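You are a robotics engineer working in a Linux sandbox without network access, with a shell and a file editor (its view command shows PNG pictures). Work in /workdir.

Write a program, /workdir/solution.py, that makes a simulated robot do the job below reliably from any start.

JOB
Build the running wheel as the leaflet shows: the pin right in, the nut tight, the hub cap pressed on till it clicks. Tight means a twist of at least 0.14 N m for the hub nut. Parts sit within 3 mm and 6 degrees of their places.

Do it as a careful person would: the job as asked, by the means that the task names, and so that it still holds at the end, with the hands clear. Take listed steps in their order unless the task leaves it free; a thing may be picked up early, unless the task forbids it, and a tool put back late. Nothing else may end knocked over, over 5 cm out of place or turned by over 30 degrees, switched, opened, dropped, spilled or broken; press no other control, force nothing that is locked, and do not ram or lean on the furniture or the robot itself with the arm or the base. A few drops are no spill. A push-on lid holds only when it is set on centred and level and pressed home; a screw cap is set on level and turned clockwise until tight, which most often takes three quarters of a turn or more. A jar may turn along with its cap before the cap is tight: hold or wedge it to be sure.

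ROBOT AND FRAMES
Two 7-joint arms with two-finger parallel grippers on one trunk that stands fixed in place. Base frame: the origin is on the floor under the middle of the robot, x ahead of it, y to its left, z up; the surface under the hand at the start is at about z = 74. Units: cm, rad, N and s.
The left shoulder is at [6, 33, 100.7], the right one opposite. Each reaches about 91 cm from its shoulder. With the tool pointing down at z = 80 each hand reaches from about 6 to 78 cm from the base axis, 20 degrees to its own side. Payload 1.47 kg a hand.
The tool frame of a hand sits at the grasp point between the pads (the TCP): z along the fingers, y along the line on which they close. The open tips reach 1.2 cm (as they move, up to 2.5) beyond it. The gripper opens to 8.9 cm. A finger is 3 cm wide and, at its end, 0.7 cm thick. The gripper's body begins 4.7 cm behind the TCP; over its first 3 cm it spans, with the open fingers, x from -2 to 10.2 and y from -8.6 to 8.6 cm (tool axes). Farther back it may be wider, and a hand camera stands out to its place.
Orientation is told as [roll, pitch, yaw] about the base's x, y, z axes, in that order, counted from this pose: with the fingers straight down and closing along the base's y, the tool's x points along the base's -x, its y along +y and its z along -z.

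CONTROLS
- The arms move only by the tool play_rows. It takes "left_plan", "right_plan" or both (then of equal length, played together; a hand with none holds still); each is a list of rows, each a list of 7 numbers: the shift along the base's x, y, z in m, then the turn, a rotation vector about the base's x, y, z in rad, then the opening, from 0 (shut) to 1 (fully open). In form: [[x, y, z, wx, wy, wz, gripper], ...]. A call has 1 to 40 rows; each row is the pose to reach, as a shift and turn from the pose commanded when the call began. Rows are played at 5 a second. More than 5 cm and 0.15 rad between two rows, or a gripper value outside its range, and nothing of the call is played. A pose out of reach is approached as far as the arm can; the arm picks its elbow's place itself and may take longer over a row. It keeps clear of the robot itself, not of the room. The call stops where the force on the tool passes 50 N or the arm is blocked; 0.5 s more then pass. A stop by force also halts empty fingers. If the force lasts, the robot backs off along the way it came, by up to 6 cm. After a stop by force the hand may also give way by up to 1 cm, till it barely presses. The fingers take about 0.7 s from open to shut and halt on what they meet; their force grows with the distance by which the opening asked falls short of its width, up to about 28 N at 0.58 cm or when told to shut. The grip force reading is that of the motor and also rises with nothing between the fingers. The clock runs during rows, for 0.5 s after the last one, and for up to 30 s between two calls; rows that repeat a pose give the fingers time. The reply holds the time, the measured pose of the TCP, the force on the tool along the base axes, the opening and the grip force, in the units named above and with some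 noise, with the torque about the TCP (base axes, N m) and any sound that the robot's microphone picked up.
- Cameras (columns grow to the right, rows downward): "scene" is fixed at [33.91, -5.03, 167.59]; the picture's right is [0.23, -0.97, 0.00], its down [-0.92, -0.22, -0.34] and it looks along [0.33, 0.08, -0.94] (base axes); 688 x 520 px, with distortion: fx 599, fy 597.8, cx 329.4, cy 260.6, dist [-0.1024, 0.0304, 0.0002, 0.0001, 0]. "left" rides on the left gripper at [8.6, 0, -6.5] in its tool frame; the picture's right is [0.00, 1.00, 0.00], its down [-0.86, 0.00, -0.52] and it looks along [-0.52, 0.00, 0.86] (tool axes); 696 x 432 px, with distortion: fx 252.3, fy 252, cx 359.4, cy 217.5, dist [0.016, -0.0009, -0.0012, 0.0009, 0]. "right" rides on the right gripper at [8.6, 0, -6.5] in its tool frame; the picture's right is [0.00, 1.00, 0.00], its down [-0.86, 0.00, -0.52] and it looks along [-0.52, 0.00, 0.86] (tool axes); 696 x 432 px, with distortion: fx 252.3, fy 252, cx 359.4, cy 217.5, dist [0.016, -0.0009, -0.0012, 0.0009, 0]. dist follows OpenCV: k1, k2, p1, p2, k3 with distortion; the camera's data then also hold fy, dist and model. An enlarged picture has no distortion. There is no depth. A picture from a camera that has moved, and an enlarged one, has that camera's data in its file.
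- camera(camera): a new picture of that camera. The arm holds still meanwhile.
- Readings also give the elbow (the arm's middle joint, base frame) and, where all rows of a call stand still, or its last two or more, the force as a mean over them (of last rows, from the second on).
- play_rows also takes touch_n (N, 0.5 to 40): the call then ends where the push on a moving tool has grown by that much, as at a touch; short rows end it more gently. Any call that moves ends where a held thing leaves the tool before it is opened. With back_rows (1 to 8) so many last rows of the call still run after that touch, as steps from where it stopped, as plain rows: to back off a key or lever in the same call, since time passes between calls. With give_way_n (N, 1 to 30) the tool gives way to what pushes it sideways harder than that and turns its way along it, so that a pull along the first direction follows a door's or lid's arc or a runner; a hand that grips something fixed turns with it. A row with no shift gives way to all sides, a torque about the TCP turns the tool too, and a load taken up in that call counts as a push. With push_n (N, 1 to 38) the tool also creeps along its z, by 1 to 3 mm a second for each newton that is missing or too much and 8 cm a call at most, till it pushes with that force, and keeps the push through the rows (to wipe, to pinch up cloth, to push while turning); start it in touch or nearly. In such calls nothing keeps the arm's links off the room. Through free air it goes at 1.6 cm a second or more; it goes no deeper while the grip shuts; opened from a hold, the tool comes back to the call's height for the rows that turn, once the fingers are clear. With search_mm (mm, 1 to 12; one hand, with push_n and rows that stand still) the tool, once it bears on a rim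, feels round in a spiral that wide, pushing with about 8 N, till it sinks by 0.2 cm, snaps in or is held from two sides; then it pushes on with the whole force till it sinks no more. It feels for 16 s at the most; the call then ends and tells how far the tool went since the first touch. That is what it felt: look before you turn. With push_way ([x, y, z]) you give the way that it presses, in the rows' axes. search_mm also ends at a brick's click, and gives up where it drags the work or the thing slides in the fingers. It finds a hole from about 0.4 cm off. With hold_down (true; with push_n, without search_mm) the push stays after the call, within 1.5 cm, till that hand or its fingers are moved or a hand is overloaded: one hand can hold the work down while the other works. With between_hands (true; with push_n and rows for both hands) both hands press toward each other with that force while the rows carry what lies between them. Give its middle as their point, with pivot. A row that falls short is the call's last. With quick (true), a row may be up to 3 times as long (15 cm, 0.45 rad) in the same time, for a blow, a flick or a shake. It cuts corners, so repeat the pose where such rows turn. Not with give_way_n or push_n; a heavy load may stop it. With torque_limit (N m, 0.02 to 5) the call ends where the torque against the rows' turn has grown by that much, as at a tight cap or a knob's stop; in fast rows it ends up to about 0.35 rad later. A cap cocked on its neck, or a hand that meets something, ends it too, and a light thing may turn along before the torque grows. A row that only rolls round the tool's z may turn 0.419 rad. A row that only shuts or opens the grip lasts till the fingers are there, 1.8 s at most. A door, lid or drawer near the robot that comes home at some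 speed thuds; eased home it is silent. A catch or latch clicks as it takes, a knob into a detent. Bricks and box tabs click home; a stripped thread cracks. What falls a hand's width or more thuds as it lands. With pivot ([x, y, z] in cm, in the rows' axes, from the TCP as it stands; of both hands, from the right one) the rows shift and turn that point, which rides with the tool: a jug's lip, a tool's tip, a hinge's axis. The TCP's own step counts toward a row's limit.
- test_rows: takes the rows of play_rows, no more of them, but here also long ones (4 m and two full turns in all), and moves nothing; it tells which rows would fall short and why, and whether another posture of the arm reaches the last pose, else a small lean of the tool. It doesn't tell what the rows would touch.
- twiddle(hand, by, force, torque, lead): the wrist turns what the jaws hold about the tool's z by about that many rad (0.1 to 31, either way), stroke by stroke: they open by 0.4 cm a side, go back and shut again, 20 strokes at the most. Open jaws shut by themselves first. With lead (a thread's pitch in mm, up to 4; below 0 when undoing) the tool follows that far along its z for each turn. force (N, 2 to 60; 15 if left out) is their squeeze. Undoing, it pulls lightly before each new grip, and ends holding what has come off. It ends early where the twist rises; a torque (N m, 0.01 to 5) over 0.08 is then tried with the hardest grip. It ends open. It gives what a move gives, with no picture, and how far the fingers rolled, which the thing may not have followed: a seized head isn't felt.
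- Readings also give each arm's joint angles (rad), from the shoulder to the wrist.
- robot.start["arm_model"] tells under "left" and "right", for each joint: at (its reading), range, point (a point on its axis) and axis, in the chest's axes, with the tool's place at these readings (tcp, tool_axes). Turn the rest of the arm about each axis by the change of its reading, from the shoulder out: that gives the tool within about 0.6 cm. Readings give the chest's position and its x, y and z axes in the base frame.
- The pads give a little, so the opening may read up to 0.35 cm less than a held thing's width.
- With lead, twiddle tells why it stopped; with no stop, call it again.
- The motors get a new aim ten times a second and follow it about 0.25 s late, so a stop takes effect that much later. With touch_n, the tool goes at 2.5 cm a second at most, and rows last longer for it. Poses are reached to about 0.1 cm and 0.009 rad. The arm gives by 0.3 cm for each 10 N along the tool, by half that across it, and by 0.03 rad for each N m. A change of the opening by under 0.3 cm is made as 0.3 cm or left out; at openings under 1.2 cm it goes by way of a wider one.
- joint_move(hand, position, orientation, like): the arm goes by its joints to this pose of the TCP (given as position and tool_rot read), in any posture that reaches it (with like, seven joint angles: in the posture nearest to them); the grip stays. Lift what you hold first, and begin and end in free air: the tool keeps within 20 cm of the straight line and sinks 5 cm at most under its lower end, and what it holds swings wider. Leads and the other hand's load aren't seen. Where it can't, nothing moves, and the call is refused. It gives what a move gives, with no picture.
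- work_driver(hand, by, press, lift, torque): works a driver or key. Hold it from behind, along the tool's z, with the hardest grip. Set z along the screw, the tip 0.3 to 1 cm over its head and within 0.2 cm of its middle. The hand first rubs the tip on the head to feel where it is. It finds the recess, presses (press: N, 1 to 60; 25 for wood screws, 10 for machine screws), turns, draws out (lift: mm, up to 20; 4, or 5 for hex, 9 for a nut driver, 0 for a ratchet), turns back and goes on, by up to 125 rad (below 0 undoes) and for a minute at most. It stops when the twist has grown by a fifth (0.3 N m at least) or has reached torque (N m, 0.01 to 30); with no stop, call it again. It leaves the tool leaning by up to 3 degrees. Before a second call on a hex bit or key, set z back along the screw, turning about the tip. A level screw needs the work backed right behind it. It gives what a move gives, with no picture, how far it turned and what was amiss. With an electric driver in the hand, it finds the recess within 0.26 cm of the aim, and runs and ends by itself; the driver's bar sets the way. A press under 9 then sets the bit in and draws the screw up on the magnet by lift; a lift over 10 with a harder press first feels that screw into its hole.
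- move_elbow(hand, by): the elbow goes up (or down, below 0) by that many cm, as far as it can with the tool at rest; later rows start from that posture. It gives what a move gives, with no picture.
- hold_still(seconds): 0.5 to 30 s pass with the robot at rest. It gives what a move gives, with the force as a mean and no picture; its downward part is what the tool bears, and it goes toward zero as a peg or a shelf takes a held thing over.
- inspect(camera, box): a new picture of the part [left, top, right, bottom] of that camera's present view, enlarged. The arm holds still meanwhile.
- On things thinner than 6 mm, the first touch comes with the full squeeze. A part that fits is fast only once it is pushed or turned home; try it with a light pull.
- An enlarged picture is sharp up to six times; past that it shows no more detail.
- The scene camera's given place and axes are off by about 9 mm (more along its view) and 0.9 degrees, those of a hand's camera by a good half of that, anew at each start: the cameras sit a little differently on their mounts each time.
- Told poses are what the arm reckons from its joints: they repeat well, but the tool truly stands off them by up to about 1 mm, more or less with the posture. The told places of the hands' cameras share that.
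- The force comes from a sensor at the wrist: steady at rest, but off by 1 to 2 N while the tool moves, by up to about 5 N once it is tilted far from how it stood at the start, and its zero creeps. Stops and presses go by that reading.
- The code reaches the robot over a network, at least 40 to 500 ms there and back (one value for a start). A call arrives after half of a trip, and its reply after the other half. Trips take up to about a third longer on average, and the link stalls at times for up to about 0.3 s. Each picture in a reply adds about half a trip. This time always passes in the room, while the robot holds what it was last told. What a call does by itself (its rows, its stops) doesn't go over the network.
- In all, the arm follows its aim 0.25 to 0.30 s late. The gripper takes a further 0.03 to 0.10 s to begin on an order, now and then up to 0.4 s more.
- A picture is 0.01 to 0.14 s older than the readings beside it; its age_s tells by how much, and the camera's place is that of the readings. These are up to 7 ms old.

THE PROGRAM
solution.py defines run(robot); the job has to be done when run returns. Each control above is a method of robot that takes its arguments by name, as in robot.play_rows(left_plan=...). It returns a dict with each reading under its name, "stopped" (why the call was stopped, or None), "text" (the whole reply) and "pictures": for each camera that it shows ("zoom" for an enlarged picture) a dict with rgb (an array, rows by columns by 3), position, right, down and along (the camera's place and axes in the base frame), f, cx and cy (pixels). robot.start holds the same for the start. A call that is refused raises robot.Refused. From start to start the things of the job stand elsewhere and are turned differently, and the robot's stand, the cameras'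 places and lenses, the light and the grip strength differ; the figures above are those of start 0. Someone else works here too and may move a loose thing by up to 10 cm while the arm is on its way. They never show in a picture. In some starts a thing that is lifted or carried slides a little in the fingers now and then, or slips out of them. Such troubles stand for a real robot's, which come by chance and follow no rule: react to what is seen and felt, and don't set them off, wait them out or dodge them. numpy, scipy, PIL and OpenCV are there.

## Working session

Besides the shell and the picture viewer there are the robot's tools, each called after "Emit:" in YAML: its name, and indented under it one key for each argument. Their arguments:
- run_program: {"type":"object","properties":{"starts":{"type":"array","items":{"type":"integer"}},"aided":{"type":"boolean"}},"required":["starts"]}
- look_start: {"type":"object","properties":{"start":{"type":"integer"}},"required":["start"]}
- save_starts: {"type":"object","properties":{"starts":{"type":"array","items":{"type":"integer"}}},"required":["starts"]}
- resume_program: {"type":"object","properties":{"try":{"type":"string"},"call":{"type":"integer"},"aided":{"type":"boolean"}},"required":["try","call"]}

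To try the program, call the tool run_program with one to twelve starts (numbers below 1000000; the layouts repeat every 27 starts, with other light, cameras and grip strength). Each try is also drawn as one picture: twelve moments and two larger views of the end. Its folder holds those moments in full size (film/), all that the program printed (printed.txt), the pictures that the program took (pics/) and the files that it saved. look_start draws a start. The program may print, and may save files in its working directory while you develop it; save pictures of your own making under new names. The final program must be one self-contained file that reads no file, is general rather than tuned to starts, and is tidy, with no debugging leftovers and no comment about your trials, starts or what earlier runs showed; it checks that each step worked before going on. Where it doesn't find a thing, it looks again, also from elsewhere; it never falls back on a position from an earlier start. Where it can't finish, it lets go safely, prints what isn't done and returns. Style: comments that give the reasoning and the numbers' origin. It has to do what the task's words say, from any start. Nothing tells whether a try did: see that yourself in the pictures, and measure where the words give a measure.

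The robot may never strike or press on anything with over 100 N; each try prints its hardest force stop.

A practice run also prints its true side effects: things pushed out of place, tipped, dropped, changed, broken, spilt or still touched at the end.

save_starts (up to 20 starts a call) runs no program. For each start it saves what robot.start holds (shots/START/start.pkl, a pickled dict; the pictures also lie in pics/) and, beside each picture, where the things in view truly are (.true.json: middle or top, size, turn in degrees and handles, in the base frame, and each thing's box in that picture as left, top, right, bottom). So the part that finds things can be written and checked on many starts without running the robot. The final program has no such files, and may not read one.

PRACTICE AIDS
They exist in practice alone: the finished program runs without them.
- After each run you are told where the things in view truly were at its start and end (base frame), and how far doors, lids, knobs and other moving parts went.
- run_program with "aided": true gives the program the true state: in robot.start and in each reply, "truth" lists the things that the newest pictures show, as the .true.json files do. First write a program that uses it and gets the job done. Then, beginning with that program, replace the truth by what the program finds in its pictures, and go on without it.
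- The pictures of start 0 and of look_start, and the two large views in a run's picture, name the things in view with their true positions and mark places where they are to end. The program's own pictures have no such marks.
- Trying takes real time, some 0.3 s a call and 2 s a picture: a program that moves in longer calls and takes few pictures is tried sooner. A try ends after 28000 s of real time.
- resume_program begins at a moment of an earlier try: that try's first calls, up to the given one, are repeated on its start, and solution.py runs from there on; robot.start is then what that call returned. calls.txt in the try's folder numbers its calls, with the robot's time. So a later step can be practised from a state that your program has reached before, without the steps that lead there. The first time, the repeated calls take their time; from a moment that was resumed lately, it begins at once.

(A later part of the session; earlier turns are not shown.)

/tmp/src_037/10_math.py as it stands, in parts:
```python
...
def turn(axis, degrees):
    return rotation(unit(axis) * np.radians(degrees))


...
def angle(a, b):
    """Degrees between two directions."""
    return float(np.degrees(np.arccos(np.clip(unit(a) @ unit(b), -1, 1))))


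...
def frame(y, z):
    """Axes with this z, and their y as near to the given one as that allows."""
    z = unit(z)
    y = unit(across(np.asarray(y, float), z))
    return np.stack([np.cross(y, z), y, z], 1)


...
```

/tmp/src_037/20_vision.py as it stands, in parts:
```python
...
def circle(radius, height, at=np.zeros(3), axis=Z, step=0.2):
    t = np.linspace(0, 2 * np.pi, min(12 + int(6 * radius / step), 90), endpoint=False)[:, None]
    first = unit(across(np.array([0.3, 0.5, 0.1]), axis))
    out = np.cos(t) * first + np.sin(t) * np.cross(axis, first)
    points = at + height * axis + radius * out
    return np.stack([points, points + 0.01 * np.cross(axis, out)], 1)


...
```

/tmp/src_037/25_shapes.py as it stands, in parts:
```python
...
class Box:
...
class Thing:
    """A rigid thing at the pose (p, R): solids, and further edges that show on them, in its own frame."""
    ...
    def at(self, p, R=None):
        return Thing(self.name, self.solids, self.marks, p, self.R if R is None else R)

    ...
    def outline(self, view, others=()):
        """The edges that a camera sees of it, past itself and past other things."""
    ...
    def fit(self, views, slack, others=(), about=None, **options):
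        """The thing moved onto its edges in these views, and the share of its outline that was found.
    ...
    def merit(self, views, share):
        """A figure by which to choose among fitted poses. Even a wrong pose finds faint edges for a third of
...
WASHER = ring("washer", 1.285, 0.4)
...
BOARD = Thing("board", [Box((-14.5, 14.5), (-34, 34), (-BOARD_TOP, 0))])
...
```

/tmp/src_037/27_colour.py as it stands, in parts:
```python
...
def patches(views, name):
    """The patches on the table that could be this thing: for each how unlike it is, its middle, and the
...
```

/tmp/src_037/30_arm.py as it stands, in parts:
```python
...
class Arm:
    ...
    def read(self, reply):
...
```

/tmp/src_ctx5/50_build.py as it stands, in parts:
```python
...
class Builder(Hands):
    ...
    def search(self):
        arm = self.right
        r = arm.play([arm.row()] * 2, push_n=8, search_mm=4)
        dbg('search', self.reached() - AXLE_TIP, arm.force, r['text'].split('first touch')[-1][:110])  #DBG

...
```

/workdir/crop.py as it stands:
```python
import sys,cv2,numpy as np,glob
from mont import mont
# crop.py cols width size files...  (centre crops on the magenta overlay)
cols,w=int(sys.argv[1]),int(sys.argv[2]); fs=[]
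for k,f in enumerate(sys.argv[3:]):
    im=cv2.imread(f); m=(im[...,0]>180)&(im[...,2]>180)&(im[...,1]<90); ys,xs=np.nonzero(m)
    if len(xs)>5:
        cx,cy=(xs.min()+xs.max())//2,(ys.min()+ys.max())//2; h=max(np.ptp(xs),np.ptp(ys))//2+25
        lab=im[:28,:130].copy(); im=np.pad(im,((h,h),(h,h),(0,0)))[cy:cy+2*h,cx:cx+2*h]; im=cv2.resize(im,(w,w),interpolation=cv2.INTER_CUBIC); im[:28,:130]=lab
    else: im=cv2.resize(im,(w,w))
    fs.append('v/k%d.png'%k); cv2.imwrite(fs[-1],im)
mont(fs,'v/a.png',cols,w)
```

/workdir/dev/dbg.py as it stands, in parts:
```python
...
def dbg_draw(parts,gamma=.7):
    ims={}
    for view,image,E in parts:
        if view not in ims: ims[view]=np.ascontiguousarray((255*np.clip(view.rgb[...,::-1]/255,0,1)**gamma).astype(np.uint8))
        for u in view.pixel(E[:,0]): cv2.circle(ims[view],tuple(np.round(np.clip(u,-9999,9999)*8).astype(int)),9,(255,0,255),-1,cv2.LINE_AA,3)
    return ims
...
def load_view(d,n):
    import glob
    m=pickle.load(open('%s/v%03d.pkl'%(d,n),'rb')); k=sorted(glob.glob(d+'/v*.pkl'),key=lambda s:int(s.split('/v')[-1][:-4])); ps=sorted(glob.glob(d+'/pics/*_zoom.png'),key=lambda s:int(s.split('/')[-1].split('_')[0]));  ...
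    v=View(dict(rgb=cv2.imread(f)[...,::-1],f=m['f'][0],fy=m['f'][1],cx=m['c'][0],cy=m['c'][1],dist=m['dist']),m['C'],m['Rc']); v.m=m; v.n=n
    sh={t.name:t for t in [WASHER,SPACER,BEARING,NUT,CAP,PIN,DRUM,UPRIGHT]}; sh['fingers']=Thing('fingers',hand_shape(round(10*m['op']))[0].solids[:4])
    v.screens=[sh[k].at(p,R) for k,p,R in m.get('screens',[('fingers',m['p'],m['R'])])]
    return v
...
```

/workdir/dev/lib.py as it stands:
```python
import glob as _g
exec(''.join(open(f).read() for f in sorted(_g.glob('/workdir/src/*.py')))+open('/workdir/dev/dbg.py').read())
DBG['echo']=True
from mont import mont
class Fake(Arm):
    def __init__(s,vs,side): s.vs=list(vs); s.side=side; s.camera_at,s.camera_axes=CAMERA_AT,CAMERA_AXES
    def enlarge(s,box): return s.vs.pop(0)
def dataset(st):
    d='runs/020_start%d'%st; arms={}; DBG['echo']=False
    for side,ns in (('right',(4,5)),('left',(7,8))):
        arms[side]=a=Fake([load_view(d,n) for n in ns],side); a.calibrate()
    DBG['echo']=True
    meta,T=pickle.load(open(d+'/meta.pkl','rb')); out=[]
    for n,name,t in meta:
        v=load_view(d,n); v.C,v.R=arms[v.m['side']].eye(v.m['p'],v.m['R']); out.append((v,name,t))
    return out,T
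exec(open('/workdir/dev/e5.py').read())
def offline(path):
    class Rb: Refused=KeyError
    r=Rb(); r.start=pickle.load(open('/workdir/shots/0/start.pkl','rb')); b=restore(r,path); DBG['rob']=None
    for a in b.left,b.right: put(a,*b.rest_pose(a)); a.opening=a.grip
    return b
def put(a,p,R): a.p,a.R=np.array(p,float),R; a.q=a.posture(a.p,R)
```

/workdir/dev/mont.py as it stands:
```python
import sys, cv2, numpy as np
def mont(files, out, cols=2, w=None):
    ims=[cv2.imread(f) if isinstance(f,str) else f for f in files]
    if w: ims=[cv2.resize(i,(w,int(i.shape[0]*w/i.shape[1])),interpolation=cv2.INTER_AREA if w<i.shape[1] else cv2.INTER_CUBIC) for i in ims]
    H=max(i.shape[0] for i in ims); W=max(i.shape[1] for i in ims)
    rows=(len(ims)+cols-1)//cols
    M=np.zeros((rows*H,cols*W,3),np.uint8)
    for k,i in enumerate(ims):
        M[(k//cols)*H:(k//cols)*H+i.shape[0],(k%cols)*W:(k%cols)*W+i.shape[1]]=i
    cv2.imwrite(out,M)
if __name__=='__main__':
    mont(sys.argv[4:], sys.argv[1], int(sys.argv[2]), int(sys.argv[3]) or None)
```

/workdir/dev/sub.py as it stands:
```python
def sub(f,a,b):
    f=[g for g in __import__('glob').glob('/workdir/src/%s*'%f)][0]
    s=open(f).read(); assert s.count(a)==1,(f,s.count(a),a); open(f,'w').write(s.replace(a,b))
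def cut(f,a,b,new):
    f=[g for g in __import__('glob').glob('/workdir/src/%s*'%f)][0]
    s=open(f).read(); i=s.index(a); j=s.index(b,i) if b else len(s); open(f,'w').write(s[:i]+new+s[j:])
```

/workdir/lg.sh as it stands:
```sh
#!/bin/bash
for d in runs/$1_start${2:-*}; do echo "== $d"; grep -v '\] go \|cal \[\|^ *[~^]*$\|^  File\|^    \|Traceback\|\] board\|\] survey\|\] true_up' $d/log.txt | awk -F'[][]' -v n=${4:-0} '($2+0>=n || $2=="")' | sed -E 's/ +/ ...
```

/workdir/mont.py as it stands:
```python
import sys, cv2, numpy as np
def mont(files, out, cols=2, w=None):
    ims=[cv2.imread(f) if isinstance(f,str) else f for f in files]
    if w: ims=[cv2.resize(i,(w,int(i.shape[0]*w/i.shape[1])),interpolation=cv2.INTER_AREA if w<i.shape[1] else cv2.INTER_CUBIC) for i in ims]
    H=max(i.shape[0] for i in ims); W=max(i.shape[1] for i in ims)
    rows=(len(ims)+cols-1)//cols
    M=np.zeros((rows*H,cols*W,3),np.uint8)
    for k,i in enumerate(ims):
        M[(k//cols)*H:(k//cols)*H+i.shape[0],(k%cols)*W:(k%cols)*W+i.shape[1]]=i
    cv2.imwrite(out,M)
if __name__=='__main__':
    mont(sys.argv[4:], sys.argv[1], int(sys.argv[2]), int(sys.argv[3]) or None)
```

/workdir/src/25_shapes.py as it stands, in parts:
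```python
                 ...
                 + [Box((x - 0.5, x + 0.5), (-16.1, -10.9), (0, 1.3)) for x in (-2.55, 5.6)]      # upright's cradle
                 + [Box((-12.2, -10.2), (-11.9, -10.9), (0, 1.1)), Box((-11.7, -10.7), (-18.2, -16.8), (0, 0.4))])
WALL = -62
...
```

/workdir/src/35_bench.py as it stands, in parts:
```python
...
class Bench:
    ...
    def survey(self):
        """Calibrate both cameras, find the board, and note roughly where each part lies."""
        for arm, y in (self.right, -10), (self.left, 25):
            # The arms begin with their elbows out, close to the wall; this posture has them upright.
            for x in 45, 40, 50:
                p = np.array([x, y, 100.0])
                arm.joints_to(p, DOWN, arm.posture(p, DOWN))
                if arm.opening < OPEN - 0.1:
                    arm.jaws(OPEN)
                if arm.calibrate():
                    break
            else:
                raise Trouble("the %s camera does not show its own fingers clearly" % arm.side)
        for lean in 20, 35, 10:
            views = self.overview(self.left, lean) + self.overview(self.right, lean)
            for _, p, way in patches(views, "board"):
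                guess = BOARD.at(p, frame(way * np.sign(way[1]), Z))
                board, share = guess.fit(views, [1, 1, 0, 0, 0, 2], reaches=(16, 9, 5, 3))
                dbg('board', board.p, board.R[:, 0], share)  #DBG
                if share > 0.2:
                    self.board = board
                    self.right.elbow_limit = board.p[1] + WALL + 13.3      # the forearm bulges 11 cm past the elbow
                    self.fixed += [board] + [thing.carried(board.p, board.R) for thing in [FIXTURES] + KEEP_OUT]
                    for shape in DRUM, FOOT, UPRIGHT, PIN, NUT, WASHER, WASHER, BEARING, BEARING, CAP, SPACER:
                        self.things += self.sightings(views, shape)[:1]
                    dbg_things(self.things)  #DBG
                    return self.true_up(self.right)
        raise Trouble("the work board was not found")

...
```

View /workdir/v/a.png

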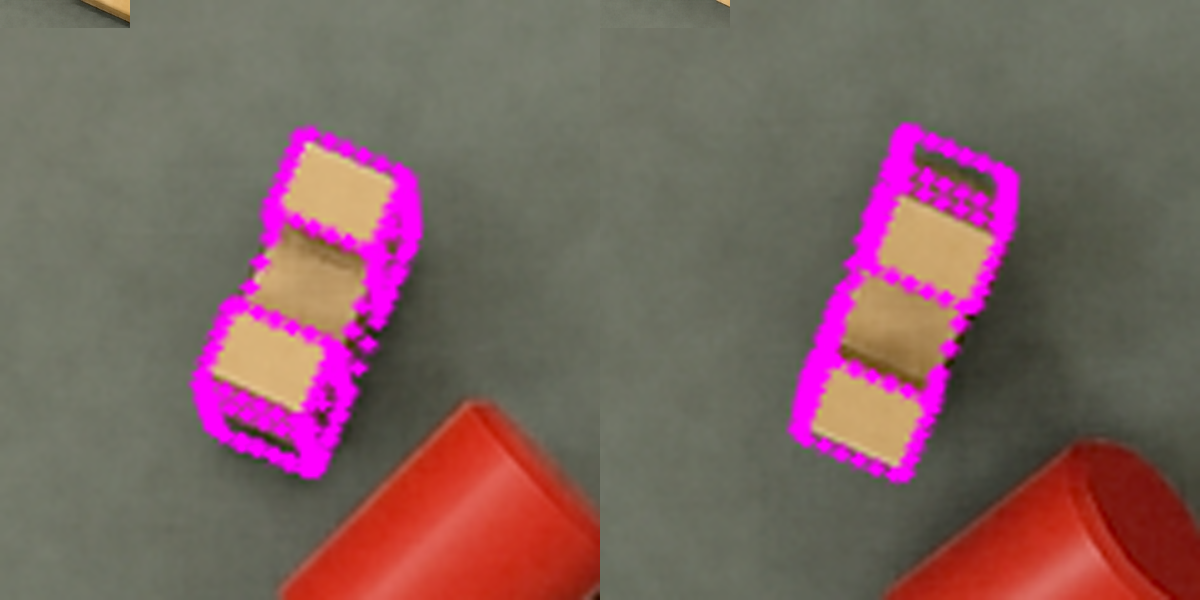

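```bash
cd /workdir; python3 - <<'E'
import sys; sys.path.insert(0,'/workdir/dev')
from sub import *
sub('25','''                 + [Box((-12.2, -10.2), (-11.9, -10.9), (0, 1.1)), Box((-11.7, -10.7), (-18.2, -16.8), (0, 0.4))])''','''                 + [Box((-12.2, -10.2), (-13.35, -12.45), (0, 1.45)),                            # pin's rest
                    Box((-11.7, -10.7), (-19.45, -18), (0, 0.45))])''')
E
grep -h '\] board' runs/037_start*/log.txt | cut -c1-70; cat > /tmp/fx.py <<'E'
import sys,glob,re; sys.path.insert(0,'/workdir/dev')
from lib import *
d='/workdir/runs/037_start2720'; b=offline(d+'/s1.pkl'); k=0
n=int(re.search(r'\[(\d+)\] examine washer',open('/workdir/runs/037_start2707/log.txt').read())[1])
for d,n in (('/workdir/runs/037_start2720',None),):
    n=int(re.search(r'\[(\d+)\] examine upright',open(d+'/log.txt').read())[1]); vs=[k for k in sorted(int(f.split('/v')[-1][:-4]) for f in glob.glob(d+'/v*.pkl')) if k<=n][-2:]
    for n in vs:
        v=load_view(d,n); fx=b.fixed[2]; t=Thing('f',fx.solids,[circle(.7,.8,np.array([x,y,0.])) for x in (1.5,7.5) for y in(-21.5,-28)],p=fx.p,R=fx.R)
        cv2.imwrite('/tmp/fx%d.png'%k,dbg_draw([(v,None,t.outline(v))])[v]); k+=1
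E
python3 /tmp/fx.py; rm -f v/a.png; python3 crop.py 2 700 /tmp/fx0.png /tmp/fx1.png $(ls runs/037_start2706/f0[012]*.jpg | sed -n '5,8p') | tail -1
```

```text
[22] board [62.91  9.16 74.9 ] [1.   0.01 0.  ] 0.44
[22] board [62.77  4.31 74.9 ] [1. 0. 0.] 0.45
[22] board [66.65 14.27 74.9 ] [ 1. -0.  0.] 0.29
[22] board [67.97  4.21 74.9 ] [ 1.    0.01 -0.  ] 0.45
[22] board [62.81  9.21 74.9 ] [1. 0. 0.] 0.41
[22] board [67.79 14.29 74.9 ] [ 1. -0.  0.] 0.51
[22] board [62.77  9.26 74.9 ] [ 1. -0.  0.] 0.39
[22] board [62.77  9.25 74.9 ] [ 1.  0. -0.] 0.37
[22] board [67.94  4.38 74.9 ] [ 1. -0.  0.] 0.55
[22] board [67.91  9.21 74.9 ] [ 1.  0. -0.] 0.45
[22] board [67.79  9.26 74.9 ] [ 1. -0. -0.] 0.45
[22] board [67.85  9.06 74.9 ] [1. 0. 0.] 0.41
```

View /workdir/v/a.png

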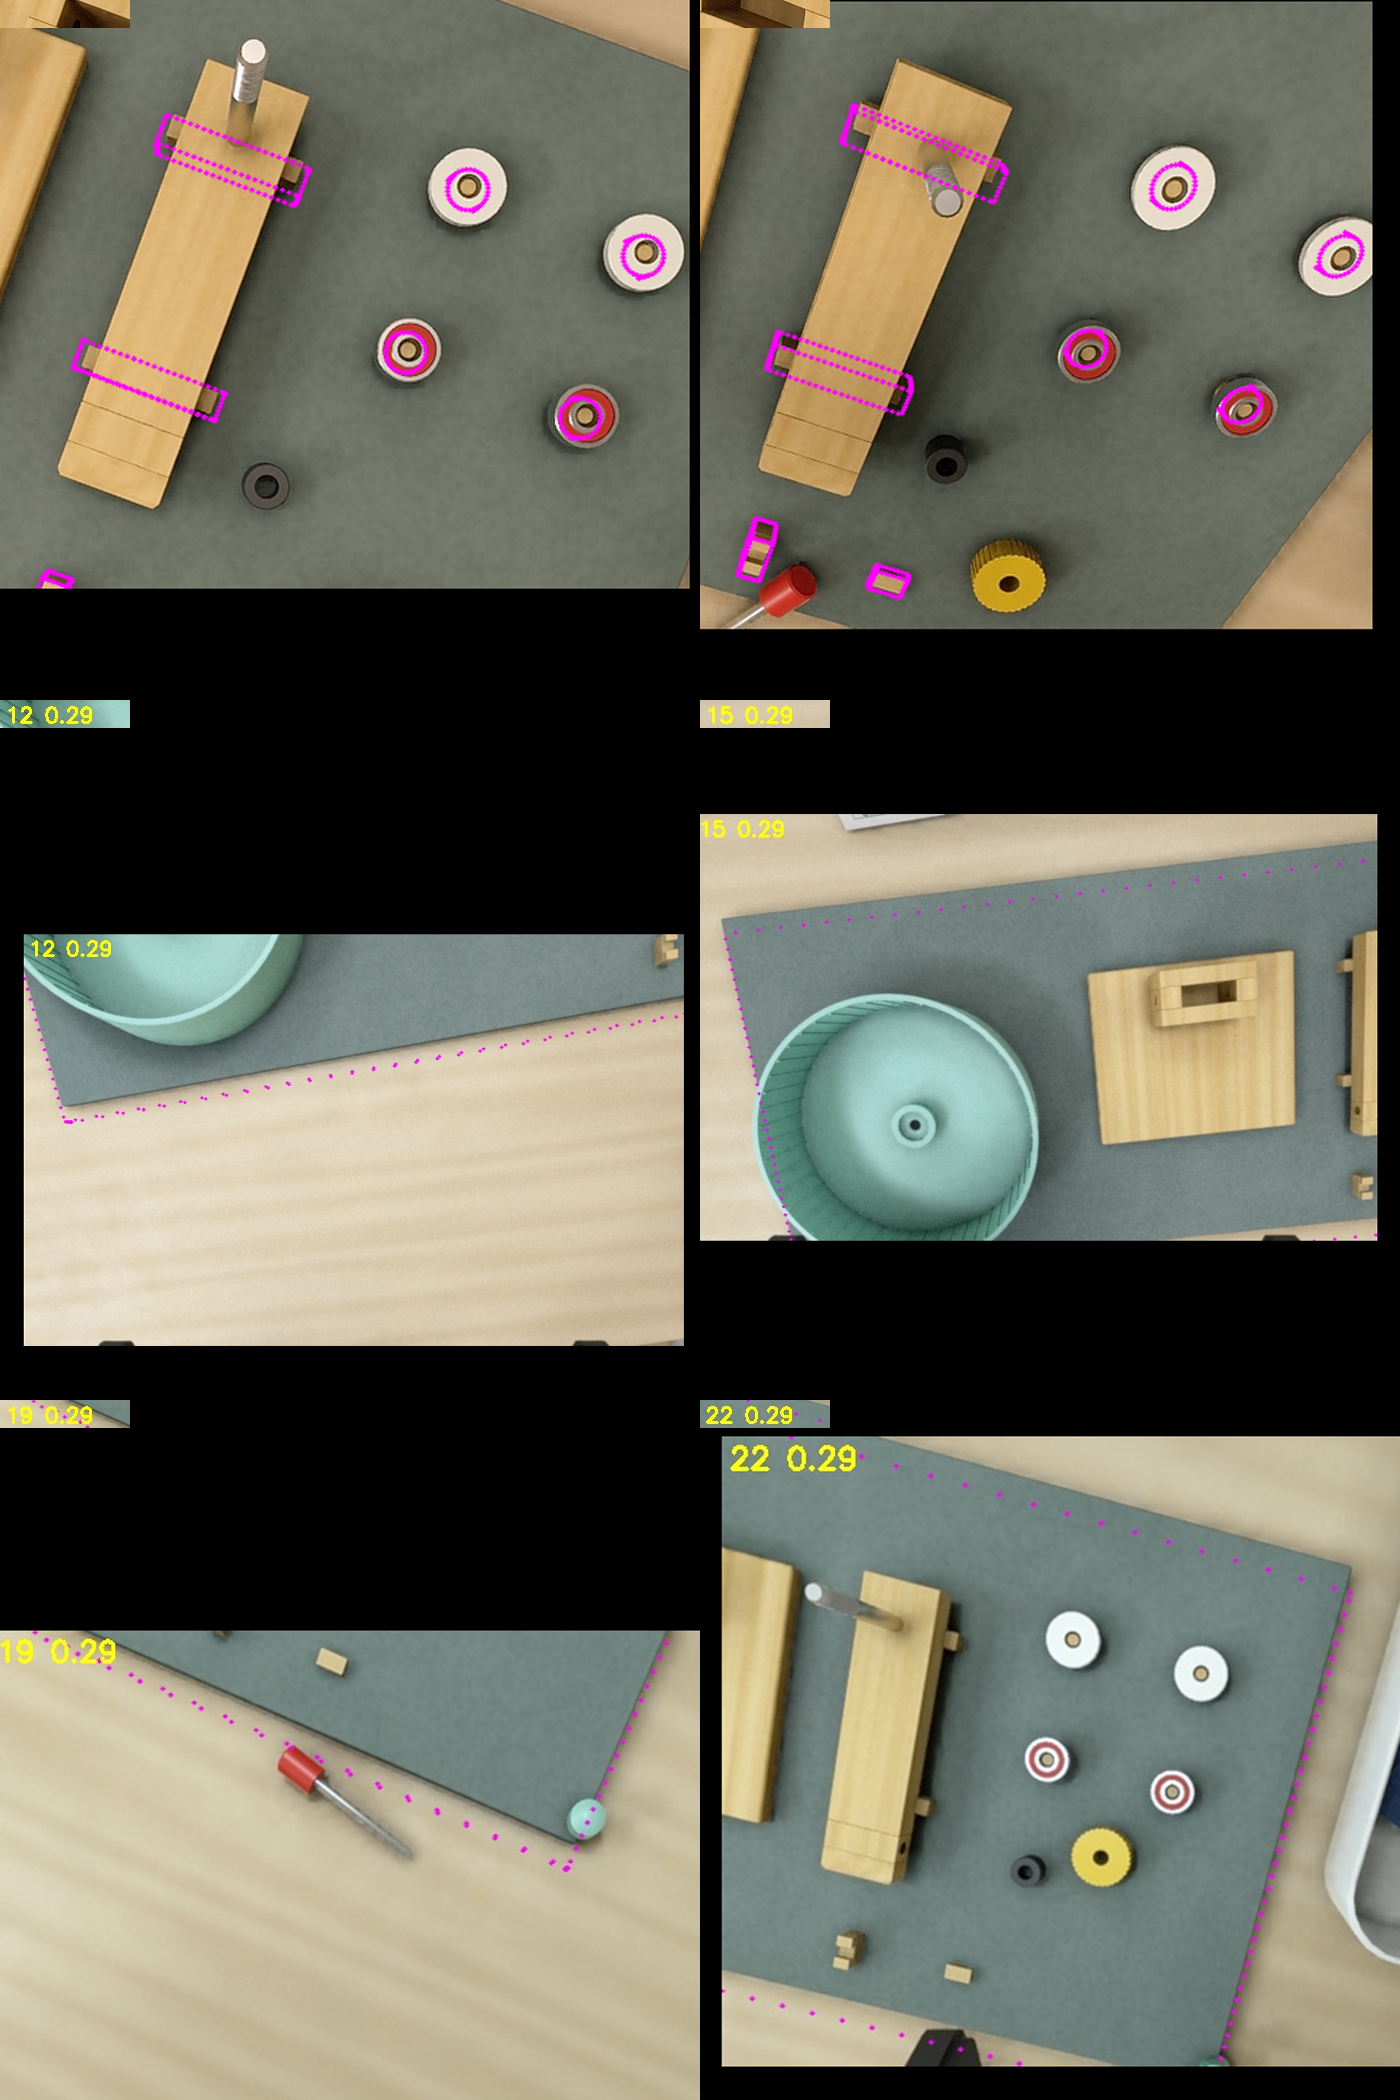

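```bash
cd /workdir; python3 - <<'E'
import sys; sys.path.insert(0,'/workdir/dev')
from sub import *
sub('35','guess.fit(views, [1, 1, 0, 0, 0, 2], reaches=(16, 9, 5, 3))','guess.fit(views, [1, 1, 0, 0, 0, 2], sweep=[3, 3, 0], reaches=(16, 9, 5, 3))')
E
cat > /tmp/bd.py <<'E'
import sys,glob,re; sys.path.insert(0,'/workdir/dev')
from lib import *
o=[]
for d in sorted(glob.glob('/workdir/runs/03[67]_start*')):
    views=[load_view(d,n) for n in (12,15,19,22)]
    for _,p,way in patches(views,'board'):
        g=BOARD.at(p,frame(way*np.sign(way[1]),Z)); b,s=g.fit(views,[1,1,0,0,0,2],sweep=[3,3,0],reaches=(16,9,5,3)); o.append('%s %s>%s %.2f'%(d[-2:],p[:2].round(1),b.p[:2].round(1),s))
print('; '.join(o))
E
python3 /tmp/bd.py; f(){ ./lg.sh 037 $1 150 $2 | grep -v ' T \|advance' | awk -F'[][]' -v e=$3 '($2<=e)'; }; f 2711 165 262; f 2726 520 575;
```

```text
== runs/037_start2711
[172] examine washer [47.54 0.2 74.26] tilt 0.0 yaw 0.0 share 0.93 err [ 0.04 -0.1 0.06] (0 yaw -109.0)
[172] grip washer z [ 0. -0. -1.] y [ 0.34 -0.94 0. ] depth 0.11 gap 1.40
[176] above washer [47.53 0.2 74.21] tilt 0.0 yaw -0.0 share 0.86 err [ 0.03 -0.1 0.01] (0 yaw -109.0)
[180] TROUBLE the fingers did not close on the washer
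[186] examine washer [48.32 0.32 73.81] tilt 0.0 yaw 0.0 share 0.00 err [ 1.62 -8.28 -0.39] (0 yaw -107.0)
[195] examine washer [46.78 8.49 74.23] tilt 0.0 yaw 0.0 share 0.94 err [ 0.08 -0.11 0.03] (0 yaw -107.0)
[195] grip washer z [ 0. -0. -1.] y [ 0.34 -0.94 0. ] depth 0.11 gap 1.40
[199] above washer [46.77 8.51 74.21] tilt 0.0 yaw -0.0 share 0.93 err [ 0.07 -0.09 0.01] (0 yaw -107.0)
[206] load washer [0.01 0.01 2.5 ] moved [0.01 0.01 0.01] turned [-0.08 1.4 0. ] share 0.90 op 2.60 n 1
[207] held [ 0.97 -0.17 7.62]
[208] TROUBLE the right arm was stopped on its way: stopped (right hand): the held thing left the tool; the commanded pose is now the measured one
[214] examine washer [48.94 3.23 76.67] tilt 0.0 yaw 0.0 share 0.00 err [-4.26 -9.57 1.77] (36 yaw 0.0)
[223] examine washer [53.19 12.68 74.98] tilt 0.0 yaw -0.0 share 0.60 err [-0.01 -0.12 0.08] (36 yaw 0.0)
[223] grip washer z [ 0. -0. -1.] y [ 0.17 -0.98 0. ] depth 0.11 gap 1.40
[228] above washer [52.98 12.76 75.1 ] tilt 0.0 yaw 0.0 share 0.42 err [-0.22 -0.04 0.2 ] (36 yaw 0.0)
[231] TROUBLE the fingers met something on the way to the washer
[232] refused 0.15
[240] examine washer [ 75.49 -13.87 75.9 ] tilt 0.0 yaw -0.0 share 0.95 err [-0.01 -0.17 0. ] (0 yaw -90.0)
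[240] grip washer z [ 0.15 0.05 -0.99] y [ 0.34 -0.94 0. ] depth 0.75 gap 1.40
[244] above washer [ 75.52 -13.87 75.91] tilt 0.0 yaw -0.0 share 0.94 err [ 0.02 -0.17 0.01] (0 yaw -90.0)
[252] load washer [-0.1 0.01 2.1 ] moved [-0.09 0.01 0.12] turned [ 0.01 -0.66 0. ] share 0.84 op 2.48 n 1
== runs/037_start2726
[522] examine washer [47.67 -5.15 74.09] tilt 0.0 yaw -0.0 share 0.90 err [-0.03 -0.05 -0.11] (0 yaw -108.0)
[522] grip washer z [-0. -0. -1.] y [ 0.34 -0.94 0. ] depth 0.11 gap 1.40
[526] above washer [47.68 -5.1 74.2 ] tilt 0.0 yaw -0.0 share 0.84 err [-0.02 0. 0. ] (0 yaw -108.0)
[533] TROUBLE the fingers did not close on the washer
[539] examine washer [47.64 -5.07 74.18] tilt 0.0 yaw -0.0 share 0.91 err [-0.06 -0.07 -0.02] (0 yaw -108.0)
[539] grip washer z [-0. -0. -1.] y [ 0.34 -0.94 -0. ] depth 0.11 gap 1.40
[543] above washer [47.67 -5.08 74.2 ] tilt 0.0 yaw -0.0 share 0.86 err [-0.03 -0.08 0. ] (0 yaw -108.0)
[551] load washer [0. 0. 2.48] moved [-0.02 0. 0.01] turned [-0.06 1.07 -0.11] share 0.83 op 2.59 n 1
[552] TROUBLE the right arm was stopped on its way: stopped (right hand): the held thing left the tool; the commanded pose is now the measured one
[559] examine washer [52.47 -7.23 74.71] tilt 22.9 yaw -179.1 share 0.92 err [-0.03 -0.03 0.01] (23 yaw 4.0)
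[559] grip washer z [-0.09 0. -1. ] y [ 0. -1. 0.] depth 0.55 gap 1.40
[563] above washer [52.48 -7.21 74.7 ] tilt 22.9 yaw -179.2 share 1.00 err [-0.02 -0.01 0. ] (23 yaw 4.0)
[571] load washer [1.11 0.01 2.12] moved [-0.02 0.01 0.03] turned [-0.04 0.8 0.02] share 0.92 op 2.52 n 1Traceback (most recent call last):
  File "/tmp/bd.py", line 5, in <module>
    views=[load_view(d,n) for n in (12,15,19,22)]
           ~~~~~~~~~^^^^^
  File "<string>", line 1885, in load_view
FileNotFoundError: [Errno 2] No such file or directory: '/workdir/runs/036_start2716/v015.pkl'
```

```bash
cd /workdir; g(){ grep -E "^\[($2)\]" runs/037_start$1/moves.txt | sed -E 's/ +/ /g; s/ z\[[^]]*\] y\[[^]]*\]//; s/ T\[.*LF\[[^]]*\]/ /' | cut -c1-130; echo; }; g 2711 '17[89]|180|20[1-4]|208'; g 2726 '52[89]|53[0-2]|54[5-9]|552'; f(){ ./lg.sh 037 $1 150 $2 | grep -v ' T \|advance' | awk -F'[][]' -v e=$3 '($2<=e)'; }; f 2700 140 175; f 2714 180 232; f 2725 520 620
```

```text
[178] 250.3 r p[47.55 0.21 76.6 ] op 4.00 F[ 0.5 -0.3 0.5] 
[179] 251.8 r p[47.53 0.22 76.63] op 0.00 F[ 0.44 -0.36 0.38] 
[180] 252.8 r p[47.47 0.21 83.68] op 0.00 F[ 0.4 -0.2 0.1] 
[201] 280.3 r p[46.77 8.52 76.65] op 4.00 F[ 0.4 -0.3 0.1] 
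[202] 281.5 r p[46.76 8.52 76.7 ] op 2.60 F[ 0.33 -0.38 0.47] 
[203] 282.7 r p[46.77 8.48 78.12] op 2.60 F[ 0.3 -0.3 0. ] 
[204] 284.2 r p[46.71 8.51 84.68] op 2.60 F[ 0.2 -0.4 -0.1] 
[208] 289.9 r p[47.75 3.96 81.04] op 0.00 F[ 0.4 -0.8 -0.2] stopped (right hand): the held thing left the tool; the commanded pose

[528] 871.4 r p[47.62 -5.07 76.49] op 4.00 F[-0.1 -0.6 0. ] 
[529] 872.4 r p[47.75 -5.15 76.58] op 4.00 F[-0.2 -0.6 0.1] 
[530] 873.4 r p[47.66 -5.05 76.7 ] op 4.00 F[-0.1 -0.4 0.1] 
[531] 874.9 r p[47.6 -5.03 76.81] op 0.00 F[-0.57 -0.8 2.54] 
[532] 876.1 r p[47.66 -5.2 83.23] op 0.00 F[-0.5 -0.7 -0.2] stopped in row 2 (right hand): the held thing left the tool; the comma
[545] 892.8 r p[47.65 -5.17 76.54] op 4.00 F[-0.3 -0.4 0.2] 
[546] 893.8 r p[47.64 -5.07 76.64] op 4.00 F[-0.2 -0.6 0.2] 
[547] 895.3 r p[47.63 -5.08 76.67] op 2.59 F[-0.28 -0.53 0.5 ] 
[548] 896.6 r p[47.66 -5.08 78.14] op 2.59 F[-0.4 -0.6 0.1] 
[549] 898.2 r p[47.59 -5.08 84.65] op 2.59 F[-0.1 -0.5 0. ] 
[552] 903.0 r p[48.95 -8.59 80.48] op 0.00 F[-0.6 -0.4 0.2] stopped (right hand): the held thing left the tool; the commanded pose

== runs/037_start2700
[144] tip [ 0.12 -0. 0.07] 0.77 [61. 9.2 88.35]
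[145] grip pin z [ 0.04 0.36 -0.93] y [-0.99 0.1 -0. ] depth 0.10 gap 1.40
[150] above pin [ 45.52 -14.88 74.88] tilt 85.0 yaw -95.6 share 0.70 err [-0.08 0.09 0.01] (90 yaw -96.0)
[159] load pin [ 0.26 -0.01 2.36] moved [-0.05 -0.01 0.05] turned [0.04 0.02 0.1 ] share 0.84 op 1.56 n 1
[160] held [-2.2 1.04 13.21]
[161] TROUBLE the right arm was stopped on its way: stopped (right hand): the held thing left the tool; the commanded pose is now the measured one
[167] examine pin [59.36 -7.88 75.49] tilt 90.8 yaw 94.3 share 0.30 err [-0.21 3.23 0.03] (171 yaw 103.0)
== runs/037_start2714
[185] examine washer [ 70.44 -18.5 75.97] tilt 0.1 yaw 0.0 share 0.81 err [-0.06 0.2 0.07] (0 yaw -90.0)
[185] grip washer z [ 0. -0. -1.] y [ 0.34 -0.94 0. ] depth 0.50 gap 1.40
[189] above washer [ 70.42 -18.54 75.91] tilt 0.0 yaw -0.0 share 0.99 err [-0.08 0.16 0.01] (0 yaw -90.0)
[197] load washer [-0.01 -0. 2.09] moved [-0.01 -0. 0.08] turned [ 0.08 1.37 -0. ] share 0.84 op 2.48 n 1
[198] held [ 0.9 -0.06 7.57]
[200] TROUBLE the right arm was stopped on its way: stopped (right hand): the held thing left the tool; the commanded pose is now the measured one
[204] refused 1.10
[205] refused 1.04
[205] refused 1.05
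[206] refused 1.04
[207] refused 0.88
[209] refused 0.88
[212] examine washer [50.73 9.38 75.19] tilt 0.1 yaw 0.0 share 0.99 err [-0.17 0.08 0.09] (180 yaw -78.0)
[212] grip washer z [-0. -0. -1.] y [ 0.34 -0.94 -0. ] depth 0.11 gap 1.40
[216] above washer [50.7 9.37 75.11] tilt 0.0 yaw -0.0 share 0.98 err [-0.2 0.07 0.01] (180 yaw -78.0)
[224] load washer [-0.02 -0.01 2.48] moved [-0.01 -0.01 0.07] turned [-0.1 -0.6 -0. ] share 0.90 op 2.56 n 1
[224] TROUBLE no free way for the right arm to [51. 9. 85.]
== runs/037_start2725
[520] load washer [-0.1 -0.01 2.07] moved [-0.01 -0.01 0.06] turned [-0.01 0.44 -0. ] share 0.90 op 2.47 n 1
[533] examine washer [47.69 -4.9 74.23] tilt 0.0 yaw -0.0 share 0.93 err [-0.01 -0. 0.03] (0 yaw -108.0)
[533] grip washer z [-0. -0. -1.] y [ 0.34 -0.94 0. ] depth 0.11 gap 1.40
[537] above washer [47.71 -4.85 74.21] tilt 0.0 yaw -0.0 share 0.82 err [0.01 0.05 0.01] (0 yaw -108.0)
[546] load washer [ 0.02 -0. 2.51] moved [-0. -0. 0.01] turned [-0. 1.33 -0. ] share 0.95 op 2.60 n 1
[547] TROUBLE the right arm was stopped on its way: stopped (right hand): the held thing left the tool; the commanded pose is now the measured one
[553] examine washer [47.42 -6.25 76.75] tilt 0.0 yaw -0.0 share 0.23 err [-2.78 6.35 2.55] (0 yaw -83.0)
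[562] examine washer [ 50.15 -12.6 74.21] tilt 0.0 yaw -0.0 share 0.90 err [-0.05 0. 0.01] (0 yaw -83.0)
[562] grip washer z [-0. -0. -1.] y [ 0.34 -0.94 -0. ] depth 0.11 gap 1.40
[566] above washer [ 50.16 -12.58 74.21] tilt 0.0 yaw -0.0 share 0.84 err [-0.04 0.02 0.01] (0 yaw -83.0)
[575] load washer [0.05 0. 2.42] moved [-0.02 0. 0.05] turned [0.04 0.21 0. ] share 1.00 op 2.52 n 1
[575] refused 2.62
[582] load washer [0.04 0. 2.41] moved [-0.01 0. -0.01] turned [-0.03 0.91 0. ] share 0.99 op 2.52 n 1
[582] tip [ 0.04 0.06 -0.13] 0.70 [64.79 9.72 88.28]
[583] SAVED s_washer8
[594] home washer -0.23 [72.98 9.4 90.88]
[596] SAVED s8
[603] examine nut [ 65. -17.99 75.73] tilt 0.1 yaw -0.0 share 0.89 err [0. 0.01 0.13] (0 yaw -118.0)
[603] grip nut z [ 0. -0. -1.] y [ 0.34 -0.94 0. ] depth 0.50 gap 1.40
[607] above nut [ 64.98 -18.03 75.6 ] tilt 0.0 yaw -0.0 share 0.73 err [-0.02 -0.03 0. ] (0 yaw -118.0)
[611] TROUBLE the fingers did not close on the nut
[617] examine nut [ 64.86 -17.91 76.42] tilt 0.0 yaw 0.0 share 0.51 err [-0.14 -6.41 0.82] (0 yaw -120.0)
```

```bash
cd /workdir; cat > /tmp/gr.py <<'E'
import glob,re,collections
R=collections.defaultdict(list)
for d in sorted(glob.glob('/workdir/runs/03[67]_start*')):
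    L=open(d+'/log.txt').read().split('\n'); cur=None; last=None
    for l in L:
        m=re.search(r'grip (\w+) z \[(.*?)\].*depth (\S+)',l)
        if m: last=(m[1],round(float(m[3]),2),int(round(__import__('math').degrees(__import__('math').acos(min(1,-float(m[2].split()[2])))),-1)))
        if '] above' in l: cur=[d[-13:-10]+d[-2:],'ok']; R[last].append(cur); key=last
        if 'TROUBLE' in l and cur and re.search('slipped|left the tool|not close',l): cur[1]='slip' if 'slipped' in l else 'carry' if 'left' in l else 'noclose'; cur=None
        if 'SAVED' in l: cur=None
for k in sorted(R): print(k,len(R[k]),[' '.join(c) for c in R[k] if c[1]!='ok'])
E
python3 /tmp/gr.py; sed -i 's/for d in sorted(glob.glob(.*/for d in sorted(glob.glob("\/workdir\/runs\/037_start*")):/' /tmp/bd.py; python3 /tmp/bd.py;  f(){ ./lg.sh 037 $1 150 $2 | grep -v ' T \|advance' | awk -F'[][]' -v e=$3 '($2<=e)'; }; f 2722 345 380
```

```text
('bearing', 0.6, 0) 35 []
('bearing', 0.6, 10) 1 []
('cap', 0.2, 20) 2 []
('cap', 0.27, 30) 2 []
('cap', 0.4, 0) 17 []
('cap', 0.42, 40) 1 []
('drum', 0.45, 0) 40 ['03618 carry', '03725 slip']
('nut', 0.11, 0) 1 []
('nut', 0.11, 20) 1 []
('nut', 0.4, 0) 2 ['03626 noclose']
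('nut', 0.5, 0) 17 ['03704 slip', '03725 noclose']
('pin', 0.0, 20) 1 []
('pin', 0.0, 30) 1 []
('pin', 0.1, 20) 1 ['03700 carry']
('pin', 0.2, 0) 4 ['03606 slip', '03714 slip']
('pin', 0.25, 20) 13 ['03606 slip']
('pin', 0.3, 0) 3 []
('pin', 0.4, 10) 12 []
('pin', 0.4, 20) 5 ['03606 slip']
('spacer', 0.2, 20) 1 []
('spacer', 0.2, 40) 2 ['03614 noclose']
('spacer', 0.2, 50) 1 []
('spacer', 0.4, 40) 1 []
('spacer', 0.5, 0) 18 []
('spacer', 0.55, 40) 1 []
('spacer', 0.75, 10) 5 []
('spacer', 0.75, 20) 4 []
('spacer', 0.75, 30) 1 []
('spacer', 1.0, 0) 1 []
('upright', 0.15, 10) 20 []
('washer', 0.11, 0) 19 ['03625 slip', '03625 carry', '03711 noclose', '03711 carry', '03725 carry', '03726 noclose', '03726 carry']
('washer', 0.4, 20) 1 []
('washer', 0.5, 0) 26 ['03714 carry']
('washer', 0.55, 0) 1 []
('washer', 0.75, 10) 10 []
00 [62.8  9.3]>[62.9  9.2] 0.44; 04 [62.8  4.2]>[62.8  4.3] 0.45; 06 [66.6 14.2]>[67.8 14.3] 0.46; 07 [67.8  4.2]>[68.   4.2] 0.45; 08 [62.7  9.2]>[62.8  9.2] 0.41; 11 [67.7 14.2]>[67.8 14.3] 0.51; 14 [62.8  9.2]>[62.8  9.3] 0.39; 15 [62.8  9.3]>[62.8  9.2] 0.37; 20 [67.8  4.3]>[67.9  4.4] 0.55; 22 [67.8  9.2]>[67.9  9.2] 0.45; 25 [67.5  9.1]>[67.8  9.3] 0.45; 26 [67.8  9.2]>[67.9  9.1] 0.43
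== runs/037_start2722
[353] examine drum [63.72 30.51 74.88] tilt 0.1 yaw 0.0 share 0.88 err [-0.08 0.01 -0.02] (0 yaw 168.0)
[353] grip drum z [-0. -0. -1.] y [ 0.34 -0.94 0. ] depth 0.45 gap 1.40
[357] above drum [63.3 30.29 74.92] tilt 0.0 yaw 0.0 share 0.45 err [-6.9 1.09 0.02] (0 yaw 169.0)
[360] TROUBLE the fingers met something on the way to the drum
[366] examine drum [61.88 32.27 73.85] tilt 0.1 yaw 0.0 share 0.38 err [-7.73 2.48 -1.05] (0 yaw 172.0)
[375] examine drum [69.45 29.86 74.88] tilt 0.1 yaw 0.0 share 0.87 err [-0.14 0.06 -0.02] (0 yaw 172.0)
[375] grip drum z [-0. -0. -1.] y [ 0.34 -0.94 0. ] depth 0.45 gap 1.40
[379] above drum [69.49 29.84 74.83] tilt 0.0 yaw 1.2 share 0.92 err [-0.11 0.04 -0.07] (0 yaw 172.0)
```

```bash
cd /workdir; for d in runs/037_start*; do echo -n "${d#*start} $(head -1 $d/wall.txt | awk '{print $NF}')-$(tail -1 $d/wall.txt | awk '{print $NF}'); "; done; echo; grep -h '\] above' runs/03[67]_start*/log.txt | awk '{for(i=1;i<NF;i++) if($i=="share") print $(i+1), $3}' | sort -n | head -22 | tr '\n' ';'; cat > /tmp/w.py <<'E'
import sys,glob,re; sys.path.insert(0,'/workdir/dev')
from lib import *
d='/workdir/runs/037_start2711'; views=[load_view(d,n) for n in (220,223)]; b=offline(d+'/s2.pkl')
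g=WASHER.at([53.2,12.7,75.0]); mid=g.p
for tilt in 0,20,40,60:
    r=[WASHER.at(mid,turn(Z,yaw)@turn(Y,tilt)).fit(views,[1,1,1]+[12 if tilt else .3]*3,[],sweep=[.8]*3) for yaw in (range(0,360,60) if tilt else [0])]
    t,s=max(r,key=lambda r:r[0].merit(views,r[1])); print(tilt,t.p,'tilt %.0f'%angle(t.R[:,2],Z),'%.2f merit %.1f'%(s,t.merit(views,s+.13*(tilt==0))))
E
echo; python3 /tmp/w.py
```

```text
2700 14:22:23-15:46:48; 2704 14:22:39-15:44:23; 2706 14:22:23-15:39:43; 2707 14:22:23-15:42:55; 2708 14:22:40-15:35:40; 2711 14:22:40-15:40:09; 2714 14:22:22-15:36:41; 2715 14:22:43-15:47:20; 2720 14:22:05-14:38:40; 2722 14:22:06-15:43:26; 2725 14:22:04-15:52:06; 2726 14:22:05-15:47:51; 
0.37 drum;0.42 washer;0.45 drum;0.45 pin;0.62 nut;0.62 pin;0.62 pin;0.62 pin;0.62 pin;0.62 pin;0.62 upright;0.63 pin;0.63 pin;0.63 upright;0.64 pin;0.64 pin;0.64 pin;0.65 pin;0.65 upright;0.66 nut;0.66 nut;0.66 nut;
0 [53.2  12.69 74.94] tilt 0 0.58 merit 6.8
20 [53.23 12.7  74.96] tilt 19 0.65 merit 6.2
40 [53.26 12.69 74.92] tilt 36 1.00 merit 17.5
60 [53.38 12.69 74.83] tilt 59 0.53 merit 3.2
```

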